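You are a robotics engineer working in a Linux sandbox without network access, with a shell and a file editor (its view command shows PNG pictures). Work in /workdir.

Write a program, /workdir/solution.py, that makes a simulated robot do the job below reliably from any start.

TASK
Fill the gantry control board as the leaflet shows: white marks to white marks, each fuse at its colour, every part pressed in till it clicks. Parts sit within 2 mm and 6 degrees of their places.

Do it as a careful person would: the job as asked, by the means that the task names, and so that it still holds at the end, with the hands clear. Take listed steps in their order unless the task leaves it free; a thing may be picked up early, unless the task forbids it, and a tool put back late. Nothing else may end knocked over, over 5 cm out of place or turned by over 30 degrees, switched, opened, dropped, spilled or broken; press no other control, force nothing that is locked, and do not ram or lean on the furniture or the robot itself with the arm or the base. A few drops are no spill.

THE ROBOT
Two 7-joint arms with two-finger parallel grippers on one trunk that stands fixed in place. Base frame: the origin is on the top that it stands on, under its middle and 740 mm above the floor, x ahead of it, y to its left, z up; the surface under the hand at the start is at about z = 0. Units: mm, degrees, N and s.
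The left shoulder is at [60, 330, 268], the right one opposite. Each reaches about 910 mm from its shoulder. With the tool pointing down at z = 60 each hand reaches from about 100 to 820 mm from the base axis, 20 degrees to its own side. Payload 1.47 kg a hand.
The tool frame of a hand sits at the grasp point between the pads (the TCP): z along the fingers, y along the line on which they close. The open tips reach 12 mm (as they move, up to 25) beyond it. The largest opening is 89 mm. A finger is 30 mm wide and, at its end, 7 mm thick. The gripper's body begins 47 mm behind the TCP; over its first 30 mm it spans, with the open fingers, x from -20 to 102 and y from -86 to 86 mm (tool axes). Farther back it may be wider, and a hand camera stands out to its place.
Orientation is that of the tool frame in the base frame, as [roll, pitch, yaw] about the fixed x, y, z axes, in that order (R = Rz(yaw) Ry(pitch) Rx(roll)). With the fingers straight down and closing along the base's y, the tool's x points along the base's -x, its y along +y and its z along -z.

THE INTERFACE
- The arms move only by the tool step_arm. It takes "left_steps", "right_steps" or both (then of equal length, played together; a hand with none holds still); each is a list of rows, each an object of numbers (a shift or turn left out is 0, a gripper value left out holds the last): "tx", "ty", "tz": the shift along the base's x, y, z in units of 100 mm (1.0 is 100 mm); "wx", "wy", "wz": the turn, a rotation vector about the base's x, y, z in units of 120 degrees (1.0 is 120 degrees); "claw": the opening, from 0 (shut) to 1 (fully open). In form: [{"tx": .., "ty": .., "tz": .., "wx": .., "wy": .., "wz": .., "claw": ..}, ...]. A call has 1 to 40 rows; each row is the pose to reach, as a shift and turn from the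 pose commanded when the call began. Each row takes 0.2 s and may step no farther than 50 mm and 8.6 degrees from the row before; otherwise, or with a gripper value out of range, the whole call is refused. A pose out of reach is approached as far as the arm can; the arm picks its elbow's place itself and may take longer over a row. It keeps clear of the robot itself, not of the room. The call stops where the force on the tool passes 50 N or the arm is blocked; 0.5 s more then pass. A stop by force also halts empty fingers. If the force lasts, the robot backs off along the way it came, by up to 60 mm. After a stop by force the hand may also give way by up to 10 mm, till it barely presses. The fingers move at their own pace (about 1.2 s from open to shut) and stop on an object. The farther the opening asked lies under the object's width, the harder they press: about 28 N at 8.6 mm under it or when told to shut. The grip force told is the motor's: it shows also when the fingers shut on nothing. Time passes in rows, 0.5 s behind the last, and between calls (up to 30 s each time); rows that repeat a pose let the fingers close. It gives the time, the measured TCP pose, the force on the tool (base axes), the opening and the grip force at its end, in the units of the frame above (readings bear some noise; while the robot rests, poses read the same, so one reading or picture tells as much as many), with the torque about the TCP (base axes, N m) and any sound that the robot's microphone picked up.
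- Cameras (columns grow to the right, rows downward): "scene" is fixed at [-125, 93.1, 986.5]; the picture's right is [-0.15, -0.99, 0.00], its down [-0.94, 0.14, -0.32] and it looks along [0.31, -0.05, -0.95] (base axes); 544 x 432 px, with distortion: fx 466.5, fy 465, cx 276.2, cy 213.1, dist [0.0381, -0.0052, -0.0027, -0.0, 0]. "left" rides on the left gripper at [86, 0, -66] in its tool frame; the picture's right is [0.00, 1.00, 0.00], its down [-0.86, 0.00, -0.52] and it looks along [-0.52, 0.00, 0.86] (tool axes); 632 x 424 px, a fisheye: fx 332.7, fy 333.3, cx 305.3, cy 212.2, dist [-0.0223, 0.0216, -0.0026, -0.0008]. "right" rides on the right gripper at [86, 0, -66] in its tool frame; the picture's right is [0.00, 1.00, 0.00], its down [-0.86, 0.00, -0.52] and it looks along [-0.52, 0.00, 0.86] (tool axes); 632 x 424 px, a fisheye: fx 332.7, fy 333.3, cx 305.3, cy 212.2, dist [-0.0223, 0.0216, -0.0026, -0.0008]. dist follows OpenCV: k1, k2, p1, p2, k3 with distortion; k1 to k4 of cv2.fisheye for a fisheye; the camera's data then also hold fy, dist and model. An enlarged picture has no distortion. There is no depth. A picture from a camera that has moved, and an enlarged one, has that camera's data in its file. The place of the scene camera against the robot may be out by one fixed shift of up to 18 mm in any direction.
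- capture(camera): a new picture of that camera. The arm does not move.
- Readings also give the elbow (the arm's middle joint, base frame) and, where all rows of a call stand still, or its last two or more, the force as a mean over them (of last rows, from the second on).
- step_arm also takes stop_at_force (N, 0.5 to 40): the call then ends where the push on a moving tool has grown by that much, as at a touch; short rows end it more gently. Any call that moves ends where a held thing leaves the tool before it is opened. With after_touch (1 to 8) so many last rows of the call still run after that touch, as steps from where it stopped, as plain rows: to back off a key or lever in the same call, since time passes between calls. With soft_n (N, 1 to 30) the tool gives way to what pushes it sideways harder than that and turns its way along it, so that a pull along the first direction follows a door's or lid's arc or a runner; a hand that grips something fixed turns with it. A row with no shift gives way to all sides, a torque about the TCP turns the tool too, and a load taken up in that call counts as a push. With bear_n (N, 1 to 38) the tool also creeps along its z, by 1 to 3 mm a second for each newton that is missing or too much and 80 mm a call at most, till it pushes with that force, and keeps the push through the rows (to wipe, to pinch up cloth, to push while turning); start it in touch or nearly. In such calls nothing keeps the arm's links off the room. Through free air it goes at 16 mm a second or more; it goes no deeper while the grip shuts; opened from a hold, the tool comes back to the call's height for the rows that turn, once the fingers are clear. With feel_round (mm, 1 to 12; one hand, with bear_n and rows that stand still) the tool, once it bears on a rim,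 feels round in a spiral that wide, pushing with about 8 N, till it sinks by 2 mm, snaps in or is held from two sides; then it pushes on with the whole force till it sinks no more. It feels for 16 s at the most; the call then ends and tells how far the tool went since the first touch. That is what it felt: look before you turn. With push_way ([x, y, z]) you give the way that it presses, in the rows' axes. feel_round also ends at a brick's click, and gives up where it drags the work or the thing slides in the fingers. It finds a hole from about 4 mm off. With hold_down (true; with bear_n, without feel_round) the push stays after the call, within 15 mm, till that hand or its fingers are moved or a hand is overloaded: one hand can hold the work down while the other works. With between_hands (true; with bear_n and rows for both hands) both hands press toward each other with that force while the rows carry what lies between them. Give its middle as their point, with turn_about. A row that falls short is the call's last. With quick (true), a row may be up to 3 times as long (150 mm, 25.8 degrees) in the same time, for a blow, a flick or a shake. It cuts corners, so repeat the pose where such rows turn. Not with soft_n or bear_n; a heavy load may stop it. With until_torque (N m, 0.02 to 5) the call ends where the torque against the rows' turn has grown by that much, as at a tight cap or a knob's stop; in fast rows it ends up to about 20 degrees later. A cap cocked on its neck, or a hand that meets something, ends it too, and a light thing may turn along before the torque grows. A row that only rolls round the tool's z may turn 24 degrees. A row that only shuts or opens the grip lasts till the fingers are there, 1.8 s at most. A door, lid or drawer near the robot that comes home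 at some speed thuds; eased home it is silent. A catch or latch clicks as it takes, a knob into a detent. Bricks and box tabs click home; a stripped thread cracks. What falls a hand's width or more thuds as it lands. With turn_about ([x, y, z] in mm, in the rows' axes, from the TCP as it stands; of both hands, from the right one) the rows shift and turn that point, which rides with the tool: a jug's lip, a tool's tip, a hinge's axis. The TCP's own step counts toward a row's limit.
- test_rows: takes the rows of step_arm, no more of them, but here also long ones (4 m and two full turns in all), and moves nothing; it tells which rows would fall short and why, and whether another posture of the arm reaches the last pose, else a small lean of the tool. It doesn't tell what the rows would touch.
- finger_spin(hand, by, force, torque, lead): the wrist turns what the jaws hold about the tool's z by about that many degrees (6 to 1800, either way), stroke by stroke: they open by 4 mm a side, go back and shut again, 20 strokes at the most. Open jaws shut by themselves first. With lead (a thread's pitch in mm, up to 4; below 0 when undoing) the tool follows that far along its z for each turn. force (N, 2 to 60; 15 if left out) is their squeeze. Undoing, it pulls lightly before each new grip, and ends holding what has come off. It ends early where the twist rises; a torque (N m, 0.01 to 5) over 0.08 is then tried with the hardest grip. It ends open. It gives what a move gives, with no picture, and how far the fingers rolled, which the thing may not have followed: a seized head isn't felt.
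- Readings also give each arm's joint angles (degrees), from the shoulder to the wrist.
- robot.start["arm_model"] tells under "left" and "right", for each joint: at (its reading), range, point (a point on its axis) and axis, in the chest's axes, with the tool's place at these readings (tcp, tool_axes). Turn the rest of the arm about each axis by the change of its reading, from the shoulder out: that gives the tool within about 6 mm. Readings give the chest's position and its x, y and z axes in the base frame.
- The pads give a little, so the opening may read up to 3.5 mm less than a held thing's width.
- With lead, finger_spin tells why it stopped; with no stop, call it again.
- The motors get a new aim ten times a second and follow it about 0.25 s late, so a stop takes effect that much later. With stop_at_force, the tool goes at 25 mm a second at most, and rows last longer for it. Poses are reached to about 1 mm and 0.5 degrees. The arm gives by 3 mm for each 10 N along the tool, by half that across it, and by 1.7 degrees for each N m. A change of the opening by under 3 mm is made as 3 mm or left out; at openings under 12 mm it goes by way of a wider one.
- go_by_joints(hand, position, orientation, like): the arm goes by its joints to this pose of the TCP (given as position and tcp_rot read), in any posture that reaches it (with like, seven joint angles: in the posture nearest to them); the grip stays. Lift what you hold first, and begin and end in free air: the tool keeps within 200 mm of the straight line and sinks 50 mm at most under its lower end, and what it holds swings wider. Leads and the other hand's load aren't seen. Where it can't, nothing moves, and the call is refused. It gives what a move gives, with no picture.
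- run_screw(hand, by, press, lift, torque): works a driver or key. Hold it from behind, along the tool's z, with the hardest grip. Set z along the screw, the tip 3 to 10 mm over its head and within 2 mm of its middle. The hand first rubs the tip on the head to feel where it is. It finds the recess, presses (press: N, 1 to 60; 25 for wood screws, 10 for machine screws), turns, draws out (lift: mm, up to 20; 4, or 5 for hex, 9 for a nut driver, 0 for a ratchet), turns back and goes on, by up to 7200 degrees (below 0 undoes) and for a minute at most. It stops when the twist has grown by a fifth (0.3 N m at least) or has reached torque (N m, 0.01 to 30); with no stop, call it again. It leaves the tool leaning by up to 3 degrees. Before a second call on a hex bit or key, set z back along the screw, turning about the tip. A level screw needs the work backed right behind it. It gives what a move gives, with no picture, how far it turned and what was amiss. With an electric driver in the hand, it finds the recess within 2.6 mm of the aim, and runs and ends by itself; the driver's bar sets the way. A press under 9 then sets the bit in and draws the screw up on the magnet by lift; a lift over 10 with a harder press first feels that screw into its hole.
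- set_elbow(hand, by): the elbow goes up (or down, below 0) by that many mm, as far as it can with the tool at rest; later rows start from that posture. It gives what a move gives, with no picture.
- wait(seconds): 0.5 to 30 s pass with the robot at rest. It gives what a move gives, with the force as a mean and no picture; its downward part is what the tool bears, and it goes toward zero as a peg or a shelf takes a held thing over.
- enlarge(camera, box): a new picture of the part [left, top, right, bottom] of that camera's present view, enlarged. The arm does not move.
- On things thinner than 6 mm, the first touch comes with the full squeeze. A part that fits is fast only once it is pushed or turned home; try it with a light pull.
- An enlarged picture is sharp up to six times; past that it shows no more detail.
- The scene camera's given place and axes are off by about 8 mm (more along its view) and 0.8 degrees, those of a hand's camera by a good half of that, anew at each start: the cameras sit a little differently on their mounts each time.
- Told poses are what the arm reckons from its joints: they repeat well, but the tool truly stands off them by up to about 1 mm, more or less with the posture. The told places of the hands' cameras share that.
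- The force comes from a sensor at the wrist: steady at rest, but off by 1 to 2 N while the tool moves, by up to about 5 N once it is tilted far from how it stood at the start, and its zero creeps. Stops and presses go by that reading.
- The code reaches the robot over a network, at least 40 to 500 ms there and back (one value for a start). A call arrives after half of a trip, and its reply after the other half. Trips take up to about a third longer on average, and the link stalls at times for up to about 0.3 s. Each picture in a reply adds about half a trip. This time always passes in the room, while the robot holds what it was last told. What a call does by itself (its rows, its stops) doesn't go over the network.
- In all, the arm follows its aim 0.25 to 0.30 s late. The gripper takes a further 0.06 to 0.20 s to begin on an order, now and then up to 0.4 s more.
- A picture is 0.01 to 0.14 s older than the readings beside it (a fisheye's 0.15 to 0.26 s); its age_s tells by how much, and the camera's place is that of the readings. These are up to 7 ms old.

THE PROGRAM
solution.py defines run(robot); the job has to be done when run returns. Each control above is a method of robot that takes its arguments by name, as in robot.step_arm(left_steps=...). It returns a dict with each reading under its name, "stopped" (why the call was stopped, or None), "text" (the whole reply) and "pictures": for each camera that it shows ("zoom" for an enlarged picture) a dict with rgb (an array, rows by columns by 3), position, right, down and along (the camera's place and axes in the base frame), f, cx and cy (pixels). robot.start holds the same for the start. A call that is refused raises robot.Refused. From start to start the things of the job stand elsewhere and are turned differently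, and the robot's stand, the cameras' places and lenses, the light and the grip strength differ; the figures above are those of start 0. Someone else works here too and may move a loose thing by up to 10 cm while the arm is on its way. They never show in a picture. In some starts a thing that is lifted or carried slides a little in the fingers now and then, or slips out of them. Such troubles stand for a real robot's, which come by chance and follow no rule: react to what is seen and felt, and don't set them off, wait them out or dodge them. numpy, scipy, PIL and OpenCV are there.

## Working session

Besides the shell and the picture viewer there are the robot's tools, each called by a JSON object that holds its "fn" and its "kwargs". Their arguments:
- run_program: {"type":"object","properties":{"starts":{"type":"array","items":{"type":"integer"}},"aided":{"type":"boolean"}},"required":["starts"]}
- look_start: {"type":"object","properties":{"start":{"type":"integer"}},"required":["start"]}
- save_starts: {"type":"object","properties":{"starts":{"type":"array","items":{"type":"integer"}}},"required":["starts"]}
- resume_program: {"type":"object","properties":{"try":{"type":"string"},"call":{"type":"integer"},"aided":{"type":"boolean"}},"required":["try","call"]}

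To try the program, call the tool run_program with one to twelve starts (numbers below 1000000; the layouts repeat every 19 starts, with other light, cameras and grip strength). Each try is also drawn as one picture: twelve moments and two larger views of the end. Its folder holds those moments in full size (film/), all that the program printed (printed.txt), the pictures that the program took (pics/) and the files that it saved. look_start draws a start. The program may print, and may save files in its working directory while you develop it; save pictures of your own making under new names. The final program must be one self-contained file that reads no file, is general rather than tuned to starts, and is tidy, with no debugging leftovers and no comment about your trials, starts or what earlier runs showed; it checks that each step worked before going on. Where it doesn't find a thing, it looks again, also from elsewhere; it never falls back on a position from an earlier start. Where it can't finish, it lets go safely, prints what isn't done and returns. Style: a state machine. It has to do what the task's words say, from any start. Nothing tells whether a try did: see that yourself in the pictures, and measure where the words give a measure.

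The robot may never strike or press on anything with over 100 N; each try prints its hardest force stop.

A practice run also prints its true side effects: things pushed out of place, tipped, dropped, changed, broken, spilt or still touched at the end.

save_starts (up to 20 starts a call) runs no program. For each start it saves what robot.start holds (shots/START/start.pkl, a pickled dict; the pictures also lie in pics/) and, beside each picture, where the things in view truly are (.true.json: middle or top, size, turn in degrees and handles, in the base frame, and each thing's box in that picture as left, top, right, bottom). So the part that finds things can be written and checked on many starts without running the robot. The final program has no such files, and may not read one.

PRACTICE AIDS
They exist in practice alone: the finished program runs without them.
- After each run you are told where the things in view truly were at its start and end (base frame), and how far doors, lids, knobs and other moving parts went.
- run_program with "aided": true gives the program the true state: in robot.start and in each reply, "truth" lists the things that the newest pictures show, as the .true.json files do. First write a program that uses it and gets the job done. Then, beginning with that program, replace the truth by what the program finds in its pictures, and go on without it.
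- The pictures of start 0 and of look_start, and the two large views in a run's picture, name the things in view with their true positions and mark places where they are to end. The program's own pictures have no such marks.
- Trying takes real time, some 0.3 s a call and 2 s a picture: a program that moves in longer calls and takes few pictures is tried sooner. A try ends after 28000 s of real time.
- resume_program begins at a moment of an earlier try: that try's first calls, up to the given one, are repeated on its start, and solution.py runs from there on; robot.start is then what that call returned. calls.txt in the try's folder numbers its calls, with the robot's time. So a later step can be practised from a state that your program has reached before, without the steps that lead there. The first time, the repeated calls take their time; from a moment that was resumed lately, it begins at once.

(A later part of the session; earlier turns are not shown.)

```bash
cd /workdir; cat src/j_grasp.py; cat dev/go.sh dev/build.sh dev/tr.sh dev/x.sh; ls dev; cat dev/spy.py
```

```text
# ------------------------------------------------------------------ grasps

STANDOFF = 26.0
LEAST_CONTACT = 11.0
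MOST_SEATING_LEAN = 27.0
# The room round a part as a grasp is tried: how much wider than the part the fingers
# open, how far they stay from other things, and what that costs.
ROOMS = ((13.0, 3.0, 0.0), (9.0, 2.0, 0.7), (6.0, 0.8, 2.0))


@dataclass(eq=False)
class Grasp:
    """A hold with the tool's pose and the held face's points, both in the part's frame."""
    hold: Hold
    tool: np.ndarray
    face: np.ndarray
    cost: float
    opening: float = 0.0

    def contact(self):
        """The area on which a pad bears."""
        x, _, z = apply(inverse(self.tool), self.face).T
        beyond = np.maximum(np.c_[np.abs(x) - PAD_HALF_WIDTH, z - tip_reach(self.hold.width)] + 3, 0)
        return self.hold.area * (np.linalg.norm(beyond, axis=1) < 3).mean()

    def squared(self, kind):
        """The grasp with the pads flat on the held faces and those midway between them."""
        closing = self.tool[:3, 1]
        across = unit(closing * ((1, 1, 0) if kind.round else np.eye(3)[self.hold.axis]))
        position = self.tool[:3, 3] + across * (across @ (self.hold.middle - self.tool[:3, 3]))
        along = unit(np.cross(self.tool[:3, 0], across))
        face = apply(turn(Z, heading(across) - 90), self.hold.points) if kind.round else self.face
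        return replace(self, tool=axes(np.cross(across, along), along, position), face=face)

    def boxes(self, opening=None):
        """The room that the hand takes as it opens and shuts, in the tool's frame."""
        opening = opening or self.opening
        return np.vstack([finger_boxes(self.hold.width, opening), palm_boxes(opening)])


def approaches(kind, way, tilts, slides):
    """Grasps with the fingers pointing about this way (in the part's frame) and their
    tips just level with the held faces; the plainest first."""
    grasps = []
    for hold in kind.holds:
        rolls = (0,) if not kind.round else range(0, 180, 15) if abs(way[2]) > 0.9 else (heading(way),)
        for roll, side, tilt in itertools.product(rolls, (1, -1), tilts):
            across, face = side * turn(Z, roll)[:3, hold.axis], apply(turn(Z, roll), hold.points)
            along = apply(turn(across, tilt), unit(way - (way @ across) * across))
            if along @ way > 0.55:
                tool = axes(np.cross(across, along), along, hold.middle)
                side_reach, _, top = apply(inverse(tool), face).min(0) / 0.92
                cost = (np.degrees(np.arccos(min(along @ way, 1))) / 22) ** 2 + 1.5 * hold.spare
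                grasps += [Grasp(hold, tool @ shift(slide, 0, top - tip_reach(hold.width)), face, cost + abs(slide) / 15)
                           for slide in slides if abs(slide) + side_reach < PAD_HALF_WIDTH - 2]
    return sorted(grasps, key=lambda grasp: grasp.cost)


def sunk(kind, grasp, opening, obstacles, clearance):
    """An approach taken as deep as the obstacles (in the part's frame) let it go, or None."""
    hand, fingers = grasp.boxes(opening), finger_boxes(grasp.hold.width + 1, opening)

    def free(depth):
        tool = grasp.tool @ shift(z=depth)
        return (least_gap(posed(tool, hand), obstacles, 5) > clearance
                and (kind.round or box_gaps(posed(tool, fingers), kind.shape.boxes).min() > 0.4))

    extent = np.ptp(apply(inverse(grasp.tool), grasp.face)[:, 2]) / 0.92
    depth = wanted = deepest = min(kind.grip_depth, extent + 2)
    if not free(wanted):
        depth = 2.0
        if not free(depth):
            return None
        for _ in range(5):
            middle = (depth + deepest) / 2
            depth, deepest = (middle, deepest) if free(middle) else (depth, middle)
    grasp = Grasp(grasp.hold, grasp.tool @ shift(z=depth), grasp.face, grasp.cost, opening)
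    if grasp.contact() < LEAST_CONTACT:
        return None
    grasp.cost += 30 / grasp.contact() + 4 * (1 - depth / wanted) ** 2
    return grasp


def widened(boxes, margin):
    """The boxes, grown sideways but not upward."""
    boxes = boxes.copy()
    boxes[:, 3:6] += margin * np.sqrt(np.maximum(1 - boxes[:, 12:15] ** 2, 0))
    return boxes


@dataclass(eq=False)
class Move:
    """A hand's pose with the joint angles for it, and the cost of the way that it belongs to."""
    cost: float
    hand: str
    pose: np.ndarray
    joints: np.ndarray
    grasp: Grasp = None


def cheapest(moves):
    return min((move for move in moves if move), key=lambda move: move.cost, default=None)


class Planner:
    """Chooses how a part gets from where it lies into its socket."""

    PASSING, SETTING_DOWN = 2.5, 9.0

    def __init__(self, mover):
        self.mover, self.rig, self.bench = mover, mover.rig, mover.bench
        self.barred, self.postures = [], {}

    def bar(self, hand, pose):
        """Remember a pose that turned out not to work."""
        self.barred.append((hand, pose))

    def move(self, hand, pose, grasp=None):
        """The move to a pose while the other arm is parked, or None."""
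        if any(hand == other and (np.array(gap(pose, barred)) < (5, 9)).all() for other, barred in self.barred):
            return None
        key = (hand, *(pose[:3, 3] // 20), *(10 * pose[:3, :3]).round().ravel())
        if key not in self.postures:
            self.postures[key] = self.rig.arms[hand].solve(pose)
        joints = None if self.postures[key] is None else self.rig.arms[hand].solve(pose, self.postures[key])
        if joints is None or self.mover.arm_room(hand, joints) < Mover.AIR / 2:
            return None
        body = hand_boxes(grasp.opening if grasp else 0)
        room = self.mover.room_between(hand, joints, body, Mover.PARKED, hand_boxes(FULL_OPENING))
        if room < -6 or self.mover.own_room(hand, joints, body) < -10:
            return None
        stretch = max(0, norm((pose[:3, 3] - self.rig.arms[hand].foot)[:2]) - 420) / 400
        return Move(self.mover.strain(hand, joints, body) + (max(0, 15 - room) / 10) ** 2 + stretch, hand, pose, joints, grasp)

    def seating(self, hand, grasp, socket, obstacles):
        """The move that seats a part which is held like this, or None."""
        tilt, moves = lean(-grasp.tool[:3, 2]), []
        if tilt > MOST_SEATING_LEAN or grasp.hold.spare:
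            return None
        for half_turn in socket.kind.turns:
            pose = self.bench.board @ socket.seat @ turn(Z, half_turn) @ grasp.tool
            if least_gap(posed(pose, grasp.boxes(grasp.hold.width + 7)), obstacles, 5) > 0.3:
                moves.append(self.move(hand, pose, grasp))
        move = cheapest(moves)
        if move:
            stripe_hidden = socket.kind.round * (np.degrees(np.arccos(np.clip(-grasp.tool[1, 0], -1, 1))) / 35) ** 2
            move.cost += (tilt / 15) ** 2 + stripe_hidden
        return move

    def takings(self, giver, given, socket, obstacles):
        """The grasps with which the other hand could take a part over and seat it; the best first."""
        kind, grasps = socket.kind, []
        giving = np.vstack([posed(given.tool @ shift(z=-back), given.boxes(given.hold.width + 9)) for back in (0, STANDOFF)])
        for grasp in approaches(kind, -Z, (0, -12, 12), (0, -6, 6)):
            if grasps and grasp.cost > min(found.cost for found in grasps) + 0.5:
                break
            grasp = not grasp.hold.spare and sunk(kind, grasp, grasp.hold.width + 11, giving, 2.5)
            if grasp and least_gap(posed(grasp.tool @ shift(z=-STANDOFF), grasp.boxes()), giving, 9) > 6:
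                seating = self.seating(OTHER[giver], grasp, socket, obstacles)
                if seating:
                    grasp.cost += seating.cost
                    grasps.append(grasp)
        return sorted(grasps, key=lambda grasp: grasp.cost)

    def onward_cost(self, hand, grasp, socket, obstacles):
        """What it takes to get a part that is held like this into its socket."""
        seating = self.seating(hand, grasp, socket, obstacles)
        if seating:
            return min(seating.cost, self.SETTING_DOWN)
        takings = lean(-grasp.tool[:3, 2]) > 40 and self.takings(hand, grasp, socket, obstacles)
        return min(self.PASSING + takings[0].cost, self.SETTING_DOWN) if takings else self.SETTING_DOWN

    def picking(self, part, socket):
        """The best move to take a loose part, or None."""
        obstacles, best = self.bench.obstacles(part), None
        near = obstacles[point_gaps(part.middle[None], obstacles)[0] < 200]
        around = [posed(inverse(part.pose), widened(near, margin)) for _, margin, _ in ROOMS]
        least_onward = self.PASSING + 0.5 if lean(part.pose[:3, 2]) > 75 else 0.0
        for approach in approaches(part.kind, -part.pose[2, :3], (0, -12, 12, -24, 24, -36, 36, -48, 48),
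                                   (0, -6, 6, -12, 12, -17.5, 17.5, -22, 22)):
            if best and approach.cost + least_onward > best.cost - 0.5:
                break
            grasps = []
            for (wider, _, cost), boxes in zip(ROOMS, around):
                if not grasps or grasps[-1].cost > approach.cost + cost + 1.5:
                    grasp = sunk(part.kind, approach, approach.hold.width + wider, boxes, 0.4)
                    if grasp:
                        grasp.cost += cost
                        grasps.append(grasp)
            grasp = cheapest(grasps)
            for hand in HANDS if grasp else ():
                move = self.move(hand, part.pose @ grasp.tool, grasp)
                if move and not (best and move.cost + grasp.cost + least_onward > best.cost):
                    move.cost += grasp.cost + self.onward_cost(hand, grasp, socket, obstacles)
                    best = cheapest([best, move])
        return best

    def meeting(self, giver, given, taken):
        """The giver's and the taker's moves for passing a part from one grasp to the other, or None."""
        taker, obstacles, options = OTHER[giver], self.bench.obstacles(), []
        inward, to_giver = {hand: -SIDE[hand] * Y for hand in HANDS}, inverse(taken.tool) @ given.tool
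        for tilt, swivel, roll in itertools.product(range(0, 91, 15), (0, -25, 25), range(0, 360, 15)):
            taking = turn(Z, swivel) @ turn(np.cross(inward[taker], Z), tilt) @ axes(level(roll), -Z)
            ways = {taker: taking[:3, 2], giver: (taking @ to_giver)[:3, 2]}
            if ways[giver][2] < 0.2 and (tilt or not swivel):
                options.append((sum(norm(ways[hand] - unit(inward[hand] - Z + 0.2 * X)) ** 2 for hand in HANDS), taking))
        best = None
        for count, (cost, taking) in enumerate(sorted(options, key=lambda option: option[0])):
            if best and (2 * cost > best[0] or count > 40):
                break
            for place in ((290, 0, 105), (290, 0, 150), (260, 0, 210)):
                poses = {taker: placed(taking, place), giver: placed(taking, place) @ to_giver}
                bodies = {taker: taken.boxes(), giver: given.boxes(given.hold.width + 9)}
                if all(least_gap(posed(poses[hand], bodies[hand]), obstacles) > Mover.AIR + 3 for hand in HANDS):
                    moves = [self.move(giver, poses[giver], given), self.move(taker, poses[taker], taken)]
                    if all(moves) and self.mover.room_between(
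                            giver, moves[0].joints, bodies[giver], moves[1].joints, bodies[taker]) > Mover.AIR:
                        total = 2 * cost + sum(move.cost for move in moves) + place[2] / 100
                        best = min(best or (np.inf,), (total, *moves), key=lambda option: option[0])
                        break
        return best and best[1:]

    def setting_down(self, hand, kind, grasp):
        """The move that lays a held part on a free spot of the table, or None."""
        obstacles, rests, moves = self.bench.obstacles(), [], []
        ups = [unit(-grasp.tool[:3, 2] * (1, 1, 0) + 1e-6 * X)] if kind.round else [X, -X, Y, -Y, Z, -Z]
        for up in ups + [-grasp.tool[:3, 2]]:
            tilt, bottom = lean(-(tipped(up) @ grasp.tool)[:3, 2]), (kind.shape.hull @ up).min()
            hand_low = box_gaps(posed(shift(z=300) @ tipped(up) @ grasp.tool, grasp.boxes()), TABLE).min() - 300
            steady = kind.round or any(abs(up @ rest) > 0.99 for rest in kind.rests)
            rests.append(((tilt / 25) ** 2 + max(0, bottom - hand_low) + 3 * (not steady), shift(z=-min(bottom, hand_low)) @ tipped(up)))
        rest = min(rests, key=lambda option: option[0])[1]
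        spots = np.array([(x, y, 40.0) for x in range(170, 460, 20) for y in range(-240, 420, 20)])
        room = point_gaps(spots * (1, 1, 0), obstacles[1:]).min(1)
        cost = (np.maximum(0, 70 - room) / 15) ** 2 + np.linalg.norm(spots[:, :2] - (310, 60 * SIDE[hand] + 30), axis=1) / 120
        for i in np.argsort(cost)[:30:3]:
            for yaw in range(-180, 180, 30):
                pose = shift(*spots[i, :2]) @ turn(Z, yaw) @ rest @ grasp.tool
                move = least_gap(posed(pose, grasp.boxes()), obstacles[1:]) > 8 and self.move(hand, pose, grasp)
                if move:
                    move.cost += cost[i] + abs(yaw) / 120
                    moves.append(move)
            if len(moves) > 12:
                break
        return cheapest(moves)

    def pressing(self, socket):
        """The move that sets the shut fingertips on a seated part, or None."""
        top = apply(self.bench.board @ socket.seat, (*socket.kind.holds[0].middle[:2], socket.kind.shape.high[2]))
        poses = [axes(level(yaw), -Z, top + tip_reach(0) * Z) for yaw in range(0, 360, 90)]
        return cheapest(self.move(hand, pose) for hand in HANDS for pose in poses
                        if least_gap(posed(pose, hand_boxes(0)), self.bench.obstacles()) > 2)
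#!/bin/sh
# go.sh "args of traced": builds solution.py with the tracing wrapper
cd /workdir; (cat dev/spy.py; echo "def run(robot): traced(robot, $1)") > /tmp/x.py; dev/build.sh /tmp/x.py
#!/bin/sh
# build.sh [extra.py]: concatenates the sources (and an optional experiment) into solution.py
cd /workdir && cat src/*.py $1 > solution.py && python -m py_compile solution.py && wc -l solution.py
#!/bin/sh
# tr.sh run: the trace, shortened
sed -e 's/stopped in row [0-9]* ([a-z]* hand): the force on the tool changed by as much as was asked; the commanded pose now lies on the row.s line, as far along as the tool got/TOUCH/; s/ | None | \[\]//; s/ | \[\]//; s/step_arm //; s/np.float64//g; s/array//g; s/stop_at_force/saf/; s/  */ /g; s/\[ /[/g; s/ \]/]/g' /workdir/runs/$1*/trace.txt
#!/bin/sh
cd /workdir; cat dev/spy.py dev/$1.py > /tmp/x.py; dev/build.sh /tmp/x.py
__pycache__
ba0.py
build.sh
ed.py
fb.py
fitdims.py
fp.py
go.sh
h.py
kin0.py
lib.py
mont.py
show.py
spy.py
t_bench.py
t_cal.py
t_flat.py
t_follow.py
t_ik.py
t_miss.py
t_parts.py
t_parts2.py
t_plan.py
t_self.py
t_self2.py
t_why.py
tab.py
tr.sh
x.sh
x_scan.py
x_self.py
x_survey.py


# ---- development aids
import pickle, time, os, traceback, re
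np.set_printoptions(suppress=True, precision=2, linewidth=170)
LOG = []; TRACE = open('trace.txt', 'w')
def say(*a): print(*a, file=TRACE, flush=True)
class Spy:
    def __init__(s, robot):
        s.r = robot; s.start = robot.start; s.Refused = robot.Refused; s.last = dict(robot.start); s.tag = None; s.n = 0; s.job = None
    def __getattr__(s, name):
        def f(**k):
            try:
                r = getattr(s.r, name)(**k)
            except s.Refused as e:
                say('      REFUSED', name, str(e)[:200]); raise
            s.n += 1
            if name != 'test_rows': s.last.update(r)
            elif 'every row is in reach' not in r['text']: say('      test:', r['text'][:260].replace('\n', ' '))
            if name == 'enlarge':
                LOG.append(dict(tag=s.tag, n=s.n, hand=k['camera'], picture=r['pictures']['zoom'], truth=r.get('truth'),
                                reading={a: b for a, b in s.last.items() if a not in ('pictures', 'text', 'truth')}))
            extra = {a: b for a, b in k.items() if not a.endswith('_steps')} if name == 'step_arm' else {}
            sound = r.get('heard') or []
            h = 'left' if 'left_steps' in k or k.get('hand') == 'left' else 'right'
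            claw = name == 'step_arm' and 'claw' in k[h + '_steps'][0]
            if extra or sound or r.get('stopped') or claw:
                say(f'      #{s.n} {name} {h} {extra} pos {r.get(h + "_position")} F {r.get(h + "_ft_force")} w {r.get(h + "_gripper_width")} g {r.get(h + "_grip_force")} | {r.get("stopped")} | {sound}')
            return r
        return f
def save_log():
    for l in LOG:
        l['picture'] = dict(l['picture'], rgb=cv2.imencode('.jpg', l['picture']['rgb'], [cv2.IMWRITE_JPEG_QUALITY, 96, cv2.IMWRITE_JPEG_SAMPLING_FACTOR, cv2.IMWRITE_JPEG_SAMPLING_FACTOR_444])[1])
    pickle.dump(LOG, open('log.pkl', 'wb'))
def desc(g): return f'hold{g.hold.axis} w{g.hold.width} +{g.opening-g.hold.width:.0f} z{g.tool[:3,2]} x{g.tool[:3,0]} tip{apply(g.tool,(0,0,tip_reach(g.hold.width)))} A{g.contact():.0f}'
def wrap_method(cls, name, after):
    old = getattr(cls, name)
    def new(self, *a, **k):
        r = old(self, *a, **k); after(self, r, *a, **k); return r
    setattr(cls, name, new)
_followed = followed
def followed(view, part, stiffness, rotations, slack, *more):
    r = _followed(view, part, stiffness, rotations, slack, *more)
    say(f'    followed#{len(LOG)-1} {part.kind.name} worth {r.worth:.2f} moved {r.middle - part.middle} turned {untwist(inverse(part.pose) @ r.pose)[3:]}')
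    LOG[-1].setdefault('fits', []).append((part.kind.name, part.pose, r.pose, r.worth)); LOG[-1]['camera'] = view.camera
    return r
wrap_method(Planner, 'picking', lambda s, m, p, so: say('    plan', p.middle, m and (m.hand, round(float(m.cost), 1), desc(m.grasp))))
wrap_method(Hands, 'sight_socket', lambda s, g, *a, **k: say('    goal', g[:3, 3], 'from here', untwist(inverse(g) @ s.rig.tool(s.hand)), desc(s.grasp)))
wrap_method(Scout, 'inspect', lambda s, m, p: say('    inspect', p.middle, m and (m.middle, m.pose[2, :3], round(float(m.worth), 2))))
def _h(s, h, *a):
    say('    height', h, s.dbg[:2]); LOG[-1].setdefault('fits', []).append((s.dbg[3].kind.name, s.dbg[3].pose, s.dbg[3].pose, s.dbg[0])); LOG[-1]['camera'] = s.dbg[2].camera
wrap_method(Hands, 'height_in', _h)
wrap_method(Planner, 'meeting', lambda s, m, h, a, b: say('    meeting', desc(a), '->', desc(b), m and [(x.hand, x.pose[:3, 3], x.pose[:3, 2]) for x in m]))
def snapshot(job):
    b = job.bench; P = lambda p: (p.kind.name, p.pose, p.worth); h = job.hands
    return dict(board=b.board, leaflet=b.leaflet, holder=b.holder, corr=dict(job.rig.correction), mount=job.rig.mount, loose=[P(p) for p in b.loose], doubtful=[P(p) for p in b.doubtful],
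                seated={s.name: P(p) for s, p in b.seated.items()}, aim=dict(job.rig.aim), res=[])
def restore(job, d):
    b = job.bench; P = lambda t: Part(next(k for k in KINDS if k.name == t[0]), t[1], t[2])
    b.board, b.leaflet, b.holder, job.rig.correction, job.rig.mount, job.rig.aim = d['board'], d['leaflet'], d['holder'], d['corr'], d['mount'], d['aim']
    b.loose, b.doubtful = [P(t) for t in d['loose']], [P(t) for t in d['doubtful']]
    b.seated = {s: P(d['seated'][s.name]) for s in SOCKETS if s.name in d['seated']}; job.scout.tours = 1
SNAPS = {}
def traced(robot, resume=None, only=None):
    robot = Spy(robot); t0 = time.time()
    if resume:
        first = f'/workdir/runs/{resume[0]}/start.pkl'
        first = pickle.load(open(first if os.path.exists(first) else f'/workdir/shots/{resume[0].split("start")[1]}/start.pkl', 'rb'))
        now = {**first, **robot.start, 'pictures': first['pictures']}
        robot.start = first; job = Job(robot); job.rig.reading = dict(now); robot.last = dict(now)
    else:
        job = Job(robot)
    pickle.dump({k: v for k, v in robot.start.items()}, open('start.pkl', 'wb'))
    for name in [n for n in vars(Job) if not n.startswith('_') and n != 'run' and callable(getattr(Job, n)) and getattr(Job, n).__code__.co_argcount == 1]:
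        def w(f=getattr(job, name), name=name):
            robot.tag = (name, job.socket and job.socket.name)
            if name == 'choose': SNAPS[robot.n] = snapshot(job)
            say(f'[{robot.n} t={job.rig.reading["time"]:.0f} real={time.time() - t0:.0f}] {name} {job.socket and job.socket.name}')
            try: return f()
            except Trouble as e: say('  TROUBLE', e); raise
        w.__name__ = name
        setattr(job, name, w)
    if resume:
        d = pickle.load(open(f'/workdir/runs/{resume[0]}/snaps.pkl', 'rb'))[resume[1]]; robot.n = resume[1]
        restore(job, d); job.begin = job.choose
    if only: job.given_up = [s for s in SOCKETS if s.name not in only]
    try: job.run()
    except Exception: print(traceback.format_exc()[-900:])
    finally:
        save_log(); pickle.dump(SNAPS, open('snaps.pkl', 'wb'))
        if SNAPS: pickle.dump(SNAPS[min(SNAPS)], open('bench.pkl', 'wb'))
    print('time', job.rig.reading['time'], 'real', round(time.time() - t0), 'seated', len(job.bench.seated))
```

```bash
cd /workdir; cat dev/x_scan.py; ls runs; dev/tr.sh 022 | grep -v "^ #.*{} pos" | cut -c1-220 | head -150
```

```text
DATA=[]
def insert(self, socket, move):
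    hand, pins, rig = self.hand, -self.kind.shape.low[2], self.rig
    self.mover.park(OTHER[hand])
    self.go(hand, moved(move.pose, (pins + 10) * Z), move.joints)
    goal = self.sight_socket(socket)
    self.adjust(hand, moved(goal, (pins + 4) * Z))
    goal = self.sight_socket(socket)
    ray = unit(apply(self.held().pose, (0, 0, -pins)) - rig.camera(hand)[:3, 3])
    def dab(off, below, label):
        t0 = rig.reading['time']
        self.adjust(hand, moved(goal, np.r_[off, pins + 1.5]))
        a = (rig.tool(hand) - goal)[:3, 3] - np.r_[off, pins + 1.5]; f0 = rig.force(hand)
        for b in np.atleast_1d(below):
            rig.call('go_by_joints', hand=hand, like=rig.joints(hand).tolist(), **pose_arguments(moved(goal, np.r_[off, pins - b])))
            p = (rig.tool(hand) - goal)[:3, 3] - np.r_[off, pins]; f = rig.force(hand) - f0
            say(f'   dab {label} off {np.array(off)} below {b} air {a} at {p} F {f}')
            DATA.append((socket.name, hand, off, b, a, p, f, rig.joints(hand), goal))
        self.adjust(hand, moved(goal, np.r_[off, pins + 1.5]))
        return p, f
    p, f = dab((2.5, 2.3), (1, 2, 3), 'flat')
    say('   ray', ray)
    for axis in (0, 1):
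        for o in (-1.6, -1.1, -.55, 0, .55, 1.1, 1.6):
            dab(tuple(np.eye(2)[axis] * o), 2.2, 'scan')
    goal2 = self.sight_socket(socket); say('   goal moved', untwist(inverse(goal) @ goal2))
    self.adjust(hand, moved(goal, (pins + 1.5) * Z))
    clicks = rig.clicks
    for b in np.arange(2, 19, 2.0):
        rig.call('go_by_joints', hand=hand, like=rig.joints(hand).tolist(), **pose_arguments(moved(goal, (pins - b) * Z)))
        say(f'   push below {b} at {(rig.tool(hand) - goal)[:3, 3] - pins * Z} F {rig.force(hand)} {rig.reading.get("heard")} turn {untwist(inverse(goal) @ rig.tool(hand))[3:]}')
        if rig.clicks > clicks or rig.force(hand)[2] > 26: break
    rig.aim[hand] = rig.tool(hand); self.adjust(hand, rig.tool(hand))
    say(f'   eased at {(rig.tool(hand) - goal)[:3, 3]} F {rig.force(hand)}')
    pickle.dump(DATA, open('data.pkl', 'wb'))
    return self.let_go(self.grasp.hold.width + 7)
Hands.insert = insert
Job.MOST_TOURS = 1; Job.MOST_STATES = 14; Job.HOME = 2
def run(robot): traced(robot, resume=('019_start4', 75), only=['PROCESSOR', 'DRIVER X', 'MOTOR X', '2200 uF', '20 A', '15 A', 'RELAY A'])
002_start1
003_start4
004_start4
005_start4
006_start4
007_start4
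008_start11
009_start11
010_start12
010_start13
011_start13
012_start13
013_start11
013_start15
013_start18
013_start2
013_start6
013_start8
014_start11
014_start6
015_start4
016_start4
017_start4
018_start4
019_start4
020_start4
021_start4
022_start4
[75 t=87 real=0] choose None
[75 t=87 real=0] locate PROCESSOR
[75 t=87 real=0] approach PROCESSOR
 plan [482.74 329.89 9.57] ('left', 0.3, 'hold1 w12 +13 z[0. 0. -1.] x[-1. 0. -0.] tip[-1. 0. 6.11] A172')
 followed#0 processor worth 0.64 moved [0.22 -1.52 -0.14] turned [0.12 -0.11 -0.]
[79 t=92 real=7] pick PROCESSOR
 #82 left {'saf': 4.0} pos [483.3, 329.3, 36.4] F [0.0, 0.0, 0.3] w 25.2 g 0.1
[85 t=98 real=12] route PROCESSOR
 followed#1 processor worth 0.56 moved [-0.02 -0. 0.07] turned [-0.04 -0.26 -0.01]
[87 t=100 real=14] insert PROCESSOR
 followed#2 processor worth 0.58 moved [0.18 -0.13 -0.15] turned [-0.03 -0.3 0.03]
 goal [316.11 -58.24 50.65] from here [-0.05 0.55 -15.55 0.03 -0.32 -0.32] hold1 w12 +13 z[-0.01 0. -1.] x[-1. 0. 0.01] tip[-1.05 0.13 5.67] A191
 followed#3 processor worth 0.54 moved [-0.22 -0.14 0.16] turned [-0.01 0.45 -0.06]
 goal [316.1 -58.16 50.38] from here [-0.19 -0.34 -10.02 0. 0.63 0.27] hold1 w12 +13 z[-0. 0. -1.] x[-1. -0. 0.] tip[-0.85 0.14 5.5] A191
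 dab flat off [2.5 2.3] below 1 air [0.4 0.06 -0.08] at [0.4 -0.54 0.42] F [-0.1 0.1 2.7]
 dab flat off [2.5 2.3] below 2 air [0.4 0.06 -0.08] at [0.4 -0.44 0.42] F [1. -0.7 3.7]
 dab flat off [2.5 2.3] below 3 air [0.4 0.06 -0.08] at [0.4 -0.44 0.42] F [0.5 0. 5.7]
 ray [0.64 -0.01 -0.77]
 dab scan off [-1.6 -0.] below 2.2 air [-0.4 -0.04 -0.18] at [0. -0.04 0.52] F [-0.9 2.2 6.1]
 dab scan off [-1.1 -0.] below 2.2 air [-0.4 0.16 -0.18] at [-0.2 -0.04 0.62] F [-1.5 2.5 6.3]
 dab scan off [-0.55 -0.] below 2.2 air [-0.65 0.06 -0.08] at [0.55 -0.04 -0.08] F [-1.1 1.1 3.7]
 dab scan off [0. 0.] below 2.2 air [-0.4 0.16 0.02] at [0.7 0.06 0.12] F [-0.3 1.3 3.2]
 dab scan off [0.55 0.] below 2.2 air [-0.35 -0.04 -0.28] at [0.25 0.16 0.02] F [-1. 2.2 5.1]
 dab scan off [1.1 0.] below 2.2 air [-0.1 -0.04 -0.28] at [-0.1 -0.04 0.42] F [-1.7 2.1 5.5]
 dab scan off [1.6 0.] below 2.2 air [-0.4 0.26 -0.68] at [0. 0.06 0.42] F [-2.3 3. 6.9]
 dab scan off [-0. -1.6] below 2.2 air [0.8 1.66 -0.38] at [0.3 1.36 -0.18] F [-1.5 1.6 3.8]
 dab scan off [-0. -1.1] below 2.2 air [0.4 1.06 -0.28] at [0.5 0.76 -0.08] F [-0.6 2.1 4.1]
 dab scan off [-0. -0.55] below 2.2 air [0. 0.41 0.42] at [0.5 0.41 0.02] F [-0.8 1.2 4.]
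 dab scan off [0. 0.] below 2.2 air [0.2 0.06 0.02] at [0.8 -0.04 -0.28] F [-0.9 1.5 4.]
 dab scan off [0. 0.55] below 2.2 air [0. -0.39 0.32] at [0.2 -0.49 -0.08] F [-0.5 0.3 3.6]
 dab scan off [0. 1.1] below 2.2 air [-0.1 -0.94 -0.18] at [0.3 -0.64 -0.08] F [-0.8 1.2 4.1]
 dab scan off [0. 1.6] below 2.2 air [0. -1.24 0.02] at [0.3 -1.54 0.02] F [-0.7 1.2 3.8]
 followed#4 processor worth 0.54 moved [-0.04 -0.17 -0.06] turned [-0.01 0.09 -0.04]
 goal [316.05 -57.97 50.37] from here [-0.06 0.17 -7.23 0.22 0.16 -0.23] hold1 w12 +13 z[0. 0. -1.] x[-1. -0. -0.] tip[-0.81 0.17 5.56] A191
 goal moved [0.05 0.19 0. -0.02 -0.13 0.09]
 push below 2.0 at [0.4 -0.04 -0.28] F [-0.7 0.5 3.9] None turn [0. 0.13 -0.23]
 push below 4.0 at [0.6 -0.04 -0.78] F [-2. 2.5 7.8] None turn [-0.1 0.13 -0.23]
 push below 6.0 at [0.6 -0.14 -0.78] F [-3.2 3.9 11.] None turn [-0.1 0.03 -0.13]
 push below 8.0 at [0.1 -0.24 -2.18] F [-3.4 4.4 12.8] None turn [-0.1 0.03 -0.13]
 push below 10.0 at [0.3 -0.34 -2.68] F [-4.6 6. 17.] None turn [-0.2 0.13 -0.13]
 push below 12.0 at [0.1 -0.24 -5.58] F [-4.1 4.9 14.8] snap turn [-0.2 0.03 -0.13]
 eased at [0.1 -0.24 0.42] F [0. -0.6 0.6]
[154 t=156 real=91] verify PROCESSOR
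 height 0.7015791841343093 ((0.649409935782391), ([0.02, 0.04, 0.7 , -0.04, -0.12, 0.44]))
[156 t=157 real=93] choose PROCESSOR
[156 t=157 real=93] locate DRIVER X
[156 t=157 real=93] approach DRIVER X
 plan [367.37 275.76 11.46] ('left', 0.2, 'hold1 w12.25 +13 z[-0. 0. -1.] x[1. 0. -0.] tip[1.49 0. 6.83] A132')
 followed#6 driver worth 0.66 moved [0.96 -1.38 1.03] turned [0.1 0.09 0.09]
[160 t=163 real=100] pick DRIVER X
 #163 left {'saf': 4.0} pos [369.1, 273.8, 38.6] F [0.0, 0.1, 0.2] w 25.2 g 0.1
[166 t=169 real=107] route DRIVER X
 followed#7 driver worth 0.54 moved [0.05 -0.01 0.76] turned [-0.15 1.41 -0.08]
[168 t=170 real=109] insert DRIVER X
 followed#8 driver worth 0.35 moved [0.28 -0.12 -0.37] turned [-0.11 -0.4 0.04]
 goal [301.35 124.71 51.6] from here [-0.25 -0.53 -15.31 0.06 0.46 -0.05] hold1 w12.25 +13 z[0.01 0. -1.] x[1. -0. 0.01] tip[0.72 0.12 6.57] A146
 followed#9 driver worth 0.26 moved [0.14 -0.11 0.09] turned [-0.09 0.08 0.03]
 goal [301.31 124.81 51.15] from here [0.14 -0.3 -10.45 0.12 -0.14 -0.04] hold1 w12.25 +13 z[0.02 0. -1.] x[1. -0. 0.02] tip[0.58 0.11 6.48] A147
 dab flat off [2.5 2.3] below 1 air [-0.41 -0.21 0.45] at [0.39 -0.51 1.95] F [-2.7 0.9 6.8]
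 dab flat off [2.5 2.3] below 2 air [-0.41 -0.21 0.45] at [0.59 -0.51 1.85] F [-3.4 0.3 9.2]
 dab flat off [2.5 2.3] below 3 air [-0.41 -0.21 0.45] at [0.69 -0.71 1.75] F [-4.4 0.9 11.8]
 ray [-0.64 0.01 -0.77]
 dab scan off [-1.6 -0.] below 2.2 air [0.19 0.09 0.35] at [0.59 -0.41 1.55] F [-2.6 1.9 10.4]
 dab scan off [-1.1 -0.] below 2.2 air [-0.31 -0.41 0.15] at [0.19 -0.61 1.45] F [-2.5 2.6 10.5]
 dab scan off [-0.55 -0.] below 2.2 air [-0.56 0.29 0.15] at [0.54 -0.21 1.65] F [-2.8 2.3 10.6]
 dab scan off [0. 0.] below 2.2 air [-0.21 -0.11 0.25] at [0.89 -0.21 0.75] F [-1. 2.1 5.9]
 dab scan off [0.55 0.] below 2.2 air [-0.56 -0.31 0.55] at [0.44 -0.31 0.45] F [-0.3 1.8 5.3]
 dab scan off [1.1 0.] below 2.2 air [-0.31 -0.21 -0.05] at [0.09 -0.31 0.15] F [-1.8 2.2 7.]
 dab scan off [1.6 0.] below 2.2 air [-0.21 -0.31 0.15] at [-0.11 -0.01 0.65] F [-2.5 2.1 7.6]
 dab scan off [-0. -1.6] below 2.2 air [0.69 1.39 0.55] at [0.39 1.09 1.05] F [-2.5 2.3 7.2]
 dab scan off [-0. -1.1] below 2.2 air [0.29 0.69 -0.35] at [0.49 0.59 0.85] F [-1.1 1.8 5.7]
 dab scan off [-0. -0.55] below 2.2 air [-0.11 0.44 0.25] at [0.39 0.14 0.25] F [-0.9 2.2 7.]
 dab scan off [0. 0.] below 2.2 air [-0.11 -0.11 0.15] at [0.49 -0.21 1.15] F [-2. 1.9 6.7]
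 dab scan off [0. 0.55] below 2.2 air [0.39 -0.56 0.15] at [0.89 -0.56 0.65] F [-0.3 1.8 5.8]
 dab scan off [0. 1.1] below 2.2 air [0.09 -1.11 0.75] at [0.59 -1.21 0.65] F [-1.5 1.1 5.3]
 dab scan off [0. 1.6] below 2.2 air [0.49 -1.41 0.85] at [0.89 -1.41 0.85] F [0.2 1.7 4.3]
 followed#10 driver worth 0.23 moved [0.18 -0.08 0.62] turned [-0.01 1.23 0.1]
 goal [300.48 124.6 50.8] from here [1.82 -0.29 -8.64 -0.27 -1.09 -0.07] hold1 w12.25 +13 z[0.04 0. -1.] x[1. -0. 0.04] tip[0.39 0.08 5.87] A147
 goal moved [-0.84 0.21 0.33 -0.11 1.15 0.13]
 push below 2.0 at [0.69 -0.31 0.45] F [-0.1 1.1 7.4] snap turn [0.12 -0.14 -0.04]
 push below 4.0 at [0.69 -0.31 0.05] F [-0.3 2.4 10.6] snap turn [0.12 -0.04 -0.14]
 push below 6.0 at [0.89 -0.41 -1.35] F [-0.6 2.8 12.8] snap turn [0.12 -0.04 -0.14]
 push below 8.0 at [0.79 -0.21 -3.75] F [1.1 1.5 9.] snap turn [0.12 -0.04 -0.14]
 eased at [0.99 -0.31 1.65] F [0.9 -0.7 0.5]
[232 t=222 real=188] verify DRIVER X
 height 1.094473641517384 ((0.46961562248800354), ([0.16, 0.04, 1.1 , 0.54, 1.41, 0.23]))
[234 t=223 real=190] choose DRIVER X
[234 t=223 real=190] locate MOTOR X
[234 t=223 real=190] approach MOTOR X
 plan [448.77 -265.78 12.] ('right', 0.4, 'hold0 w13 +13 z[0. -0. -1.] x[0. 1. -0.] tip[0. -0.01 5.05] A235')
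 followed#12 terminal block worth 0.78 moved [-0.24 -0.81 0.65] turned [-0.01 -0.23 -0.39]
[239 t=230 real=199] pick MOTOR X
 #242 right {'saf': 4.0} pos [448.3, -266.9, 39.1] F [0.1, 0.2, 0.1] w 25.9 g 0.1
[245 t=236 real=206] route MOTOR X
 followed#13 terminal block worth 0.44 moved [-0.29 0. -0.01] turned [-0.06 0.16 0.05]
[247 t=237 real=209] insert MOTOR X
 followed#14 terminal block worth 0.29 moved [-0.08 -0.02 0.13] turned [-0.61 0.13 0.05]
 goal [350.41 125.24 52.17] from here [0.24 0.01 -18.03 -0.14 -0.46 0.13] hold0 w13 +13 z[0. 0.01 -1.] x[0. 1. 0.01] tip[0.08 0.32 5.28] A235
 followed#15 terminal block worth 0.29 moved [-0.07 0.03 0.04] turned [-0.05 0.13 0.06]
 goal [350.34 125.23 52.23] from here [0.33 0.07 -11.76 -0.17 0.02 0.14] hold0 w13 +13 z[0. 0.01 -1.] x[0. 1. 0.01] tip[0.07 0.28 5.23] A235
 dab flat off [2.5 2.3] below 1 air [0.06 0.37 -0.03] at [0.26 0.77 1.07] F [-0.4 -0.3 2.9]
 dab flat off [2.5 2.3] below 2 air [0.06 0.37 -0.03] at [0.26 0.77 1.07] F [-1.2 -0.5 5.]
 dab flat off [2.5 2.3] below 3 air [0.06 0.37 -0.03] at [0.26 0.87 1.07] F [-1.8 -1.3 6.9]
 ray [0. -0.62 -0.79]
 dab scan off [-1.6 -0.] below 2.2 air [-0.44 0.07 0.17] at [1.26 0.97 -0.13] F [1.2 -0.1 3.]
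 dab scan off [-1.1 -0.] below 2.2 air [0.96 -0.63 -0.33] at [0.96 0.07 -0.43] F [-0.7 -0.7 3.2]
 dab scan off [-0.55 -0.] below 2.2 air [0.11 -0.03 -0.23] at [0.51 0.47 -0.63] F [-2.8 -0.4 1.9]
 dab scan off [0. 0.] below 2.2 air [-0.14 -0.53 -0.23] at [-0.14 0.37 -0.63] F [-0.9 -0.9 3.4]
 dab scan off [0.55 0.] below 2.2 air [0.51 0.27 -0.03] at [-0.39 0.87 -0.23] F [-2.1 -0.1 3.3]
 dab scan off [1.1 0.] below 2.2 air [-0.24 -0.23 0.27] at [-0.94 0.67 -0.53] F [-2.6 -0.6 3.3]
 dab scan off [1.6 0.] below 2.2 air [-1.24 -0.33 -0.23] at [-1.24 0.37 -0.33] F [-0.8 -0.7 2.7]
 dab scan off [-0. -1.6] below 2.2 air [0.66 -0.13 0.07] at [0.06 0.57 0.37] F [-1.1 -0.4 3.]
 dab scan off [-0. -1.1] below 2.2 air [-0.04 0.37 -0.23] at [-0.04 0.47 -0.23] F [-0.7 -0.3 2.8]
 dab scan off [-0. -0.55] below 2.2 air [-0.04 -0.18 -0.23] at [-0.04 0.02 -0.63] F [-0.8 -1.3 3.7]
 dab scan off [0. 0.] below 2.2 air [-0.04 -0.33 0.07] at [-0.04 0.17 -0.43] F [-0.6 -1.3 3.7]
 dab scan off [0. 0.55] below 2.2 air [-0.04 -0.18 -0.03] at [-0.14 0.52 -0.23] F [-1.2 -0.9 3.7]
 dab scan off [0. 1.1] below 2.2 air [-0.04 -0.23 0.17] at [0.06 0.37 0.07] F [-1. -1.2 3.6]
 dab scan off [0. 1.6] below 2.2 air [-0.04 -0.23 -0.13] at [-0.04 0.17 0.77] F [-1.4 -2.5 5.8]
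 followed#16 terminal block worth 0.28 moved [-0.13 0.48 0.33] turned [1.03 0.05 0.07]
 goal [350.36 125.29 52.16] from here [1.59 -0.06 -9.76 -0.11 1.01 0.06] hold0 w13 +13 z[0. -0.01 -1.] x[0. 1. -0.01] tip[0.12 -0.18 4.91] A235
 goal moved [0.06 0.03 0.08 0.04 -0.99 -0.02]
 push below 2.0 at [0.06 0.67 -0.33] F [-0.2 -0.2 2.6] snap turn [-0.07 0.02 0.04]
 push below 4.0 at [0.06 0.67 -0.73] F [-1.5 -1.5 6.4] snap turn [-0.07 0.12 -0.06]
 push below 6.0 at [0.16 0.67 -0.73] F [-2. -2.7 9.] snap turn [-0.07 0.12 -0.06]
 push below 8.0 at [0.16 0.67 -0.83] F [-3.4 -4.8 12.9] snap turn [0.03 0.12 -0.06]
 push below 10.0 at [0.06 0.67 -0.73] F [-4.5 -6.7 16.9] snap turn [0.03 0.02 -0.06]
 push below 12.0 at [0.16 0.57 -0.83] F [-5.5 -8.5 20.8] snap turn [0.03 0.02 -0.06]
 push below 14.0 at [0.16 0.57 -0.93] F [-6.8 -10.6 24.5] snap turn [0.03 0.02 -0.06]
 push below 16.0 at [0.16 0.87 -7.53] F [-5. -7.7 17.3] snap turn [0.03 -0.08 0.04]
 eased at [0.06 0.77 0.47] F [-0.1 -0.1 0.8]
[316 t=294 real=292] verify MOTOR X
 height 0.4373074656162954 ((0.4612734279195629), ([0.06, 0.26, 0.44, -0.71, -0.43, -0.16]))
[318 t=295 real=295] choose MOTOR X
[318 t=295 real=295] locate 2200 uF
 inspect [437.38 -79.57 8.8] (([437.91, -80.02, 8.75]), ([1. , 0.03, 0.]), 0.62)
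[324 t=301 real=306] approach 2200 uF
 plan [437.91 -80.02 9.03] ('right', 4.5, 'hold1 w18 +13 z[-1. -0.03 -0.] x[0. 0. -1.] tip[-4.99 -0.14 -2.01] A78')
 followed#20 capacitor worth 0.71 moved [-0.02 -0.06 0.11] turned [-0.53 -0.08 2.17]
[328 t=320 real=333] pick 2200 uF
 #331 right {'saf': 4.0} pos [428.0, -69.4, 28.8] F [0.3, 0.1, -0.1] w 30.7 g 0.0
[334 t=326 real=339] route 2200 uF
 followed#21 capacitor worth 0.37 moved [0.25 0.05 -0.76] turned [0.27 0.87 -2.26]
 meeting hold1 w18 +13 z[-1. -0.07 -0.02] x[0.02 -0. -1.] tip[-4.36 -0.18 -2.38] A78 -> hold1 w18 +11 z[0. 0. -1.] x[-0. -1. 0.] tip[0. 0. 15.87] A93 [('right', ([300.21, -43.22, 87.85]), ([0.14, 0.75, -0.65])), ('left',
[336 t=327 real=343] pass_over 2200 uF
 followed#22 capacitor worth 0.32 moved [0.44 -1.57 -0.43] turned [-1. -1.37 0.95]
 #346 left {'saf': 4.0} pos [291.0, -1.9, 104.5] F [-0.4, -0.2, 0.5] w 29.2 g 0.1
[349 t=349 real=377] route 2200 uF
 followed#23 capacitor worth 0.56 moved [1.38 -0.55 -0.02] turned [-0.14 0.05 -0.24]
[351 t=350 real=380] insert 2200 uF
 REFUSED go_by_joints it found no way there; nothing moved
```

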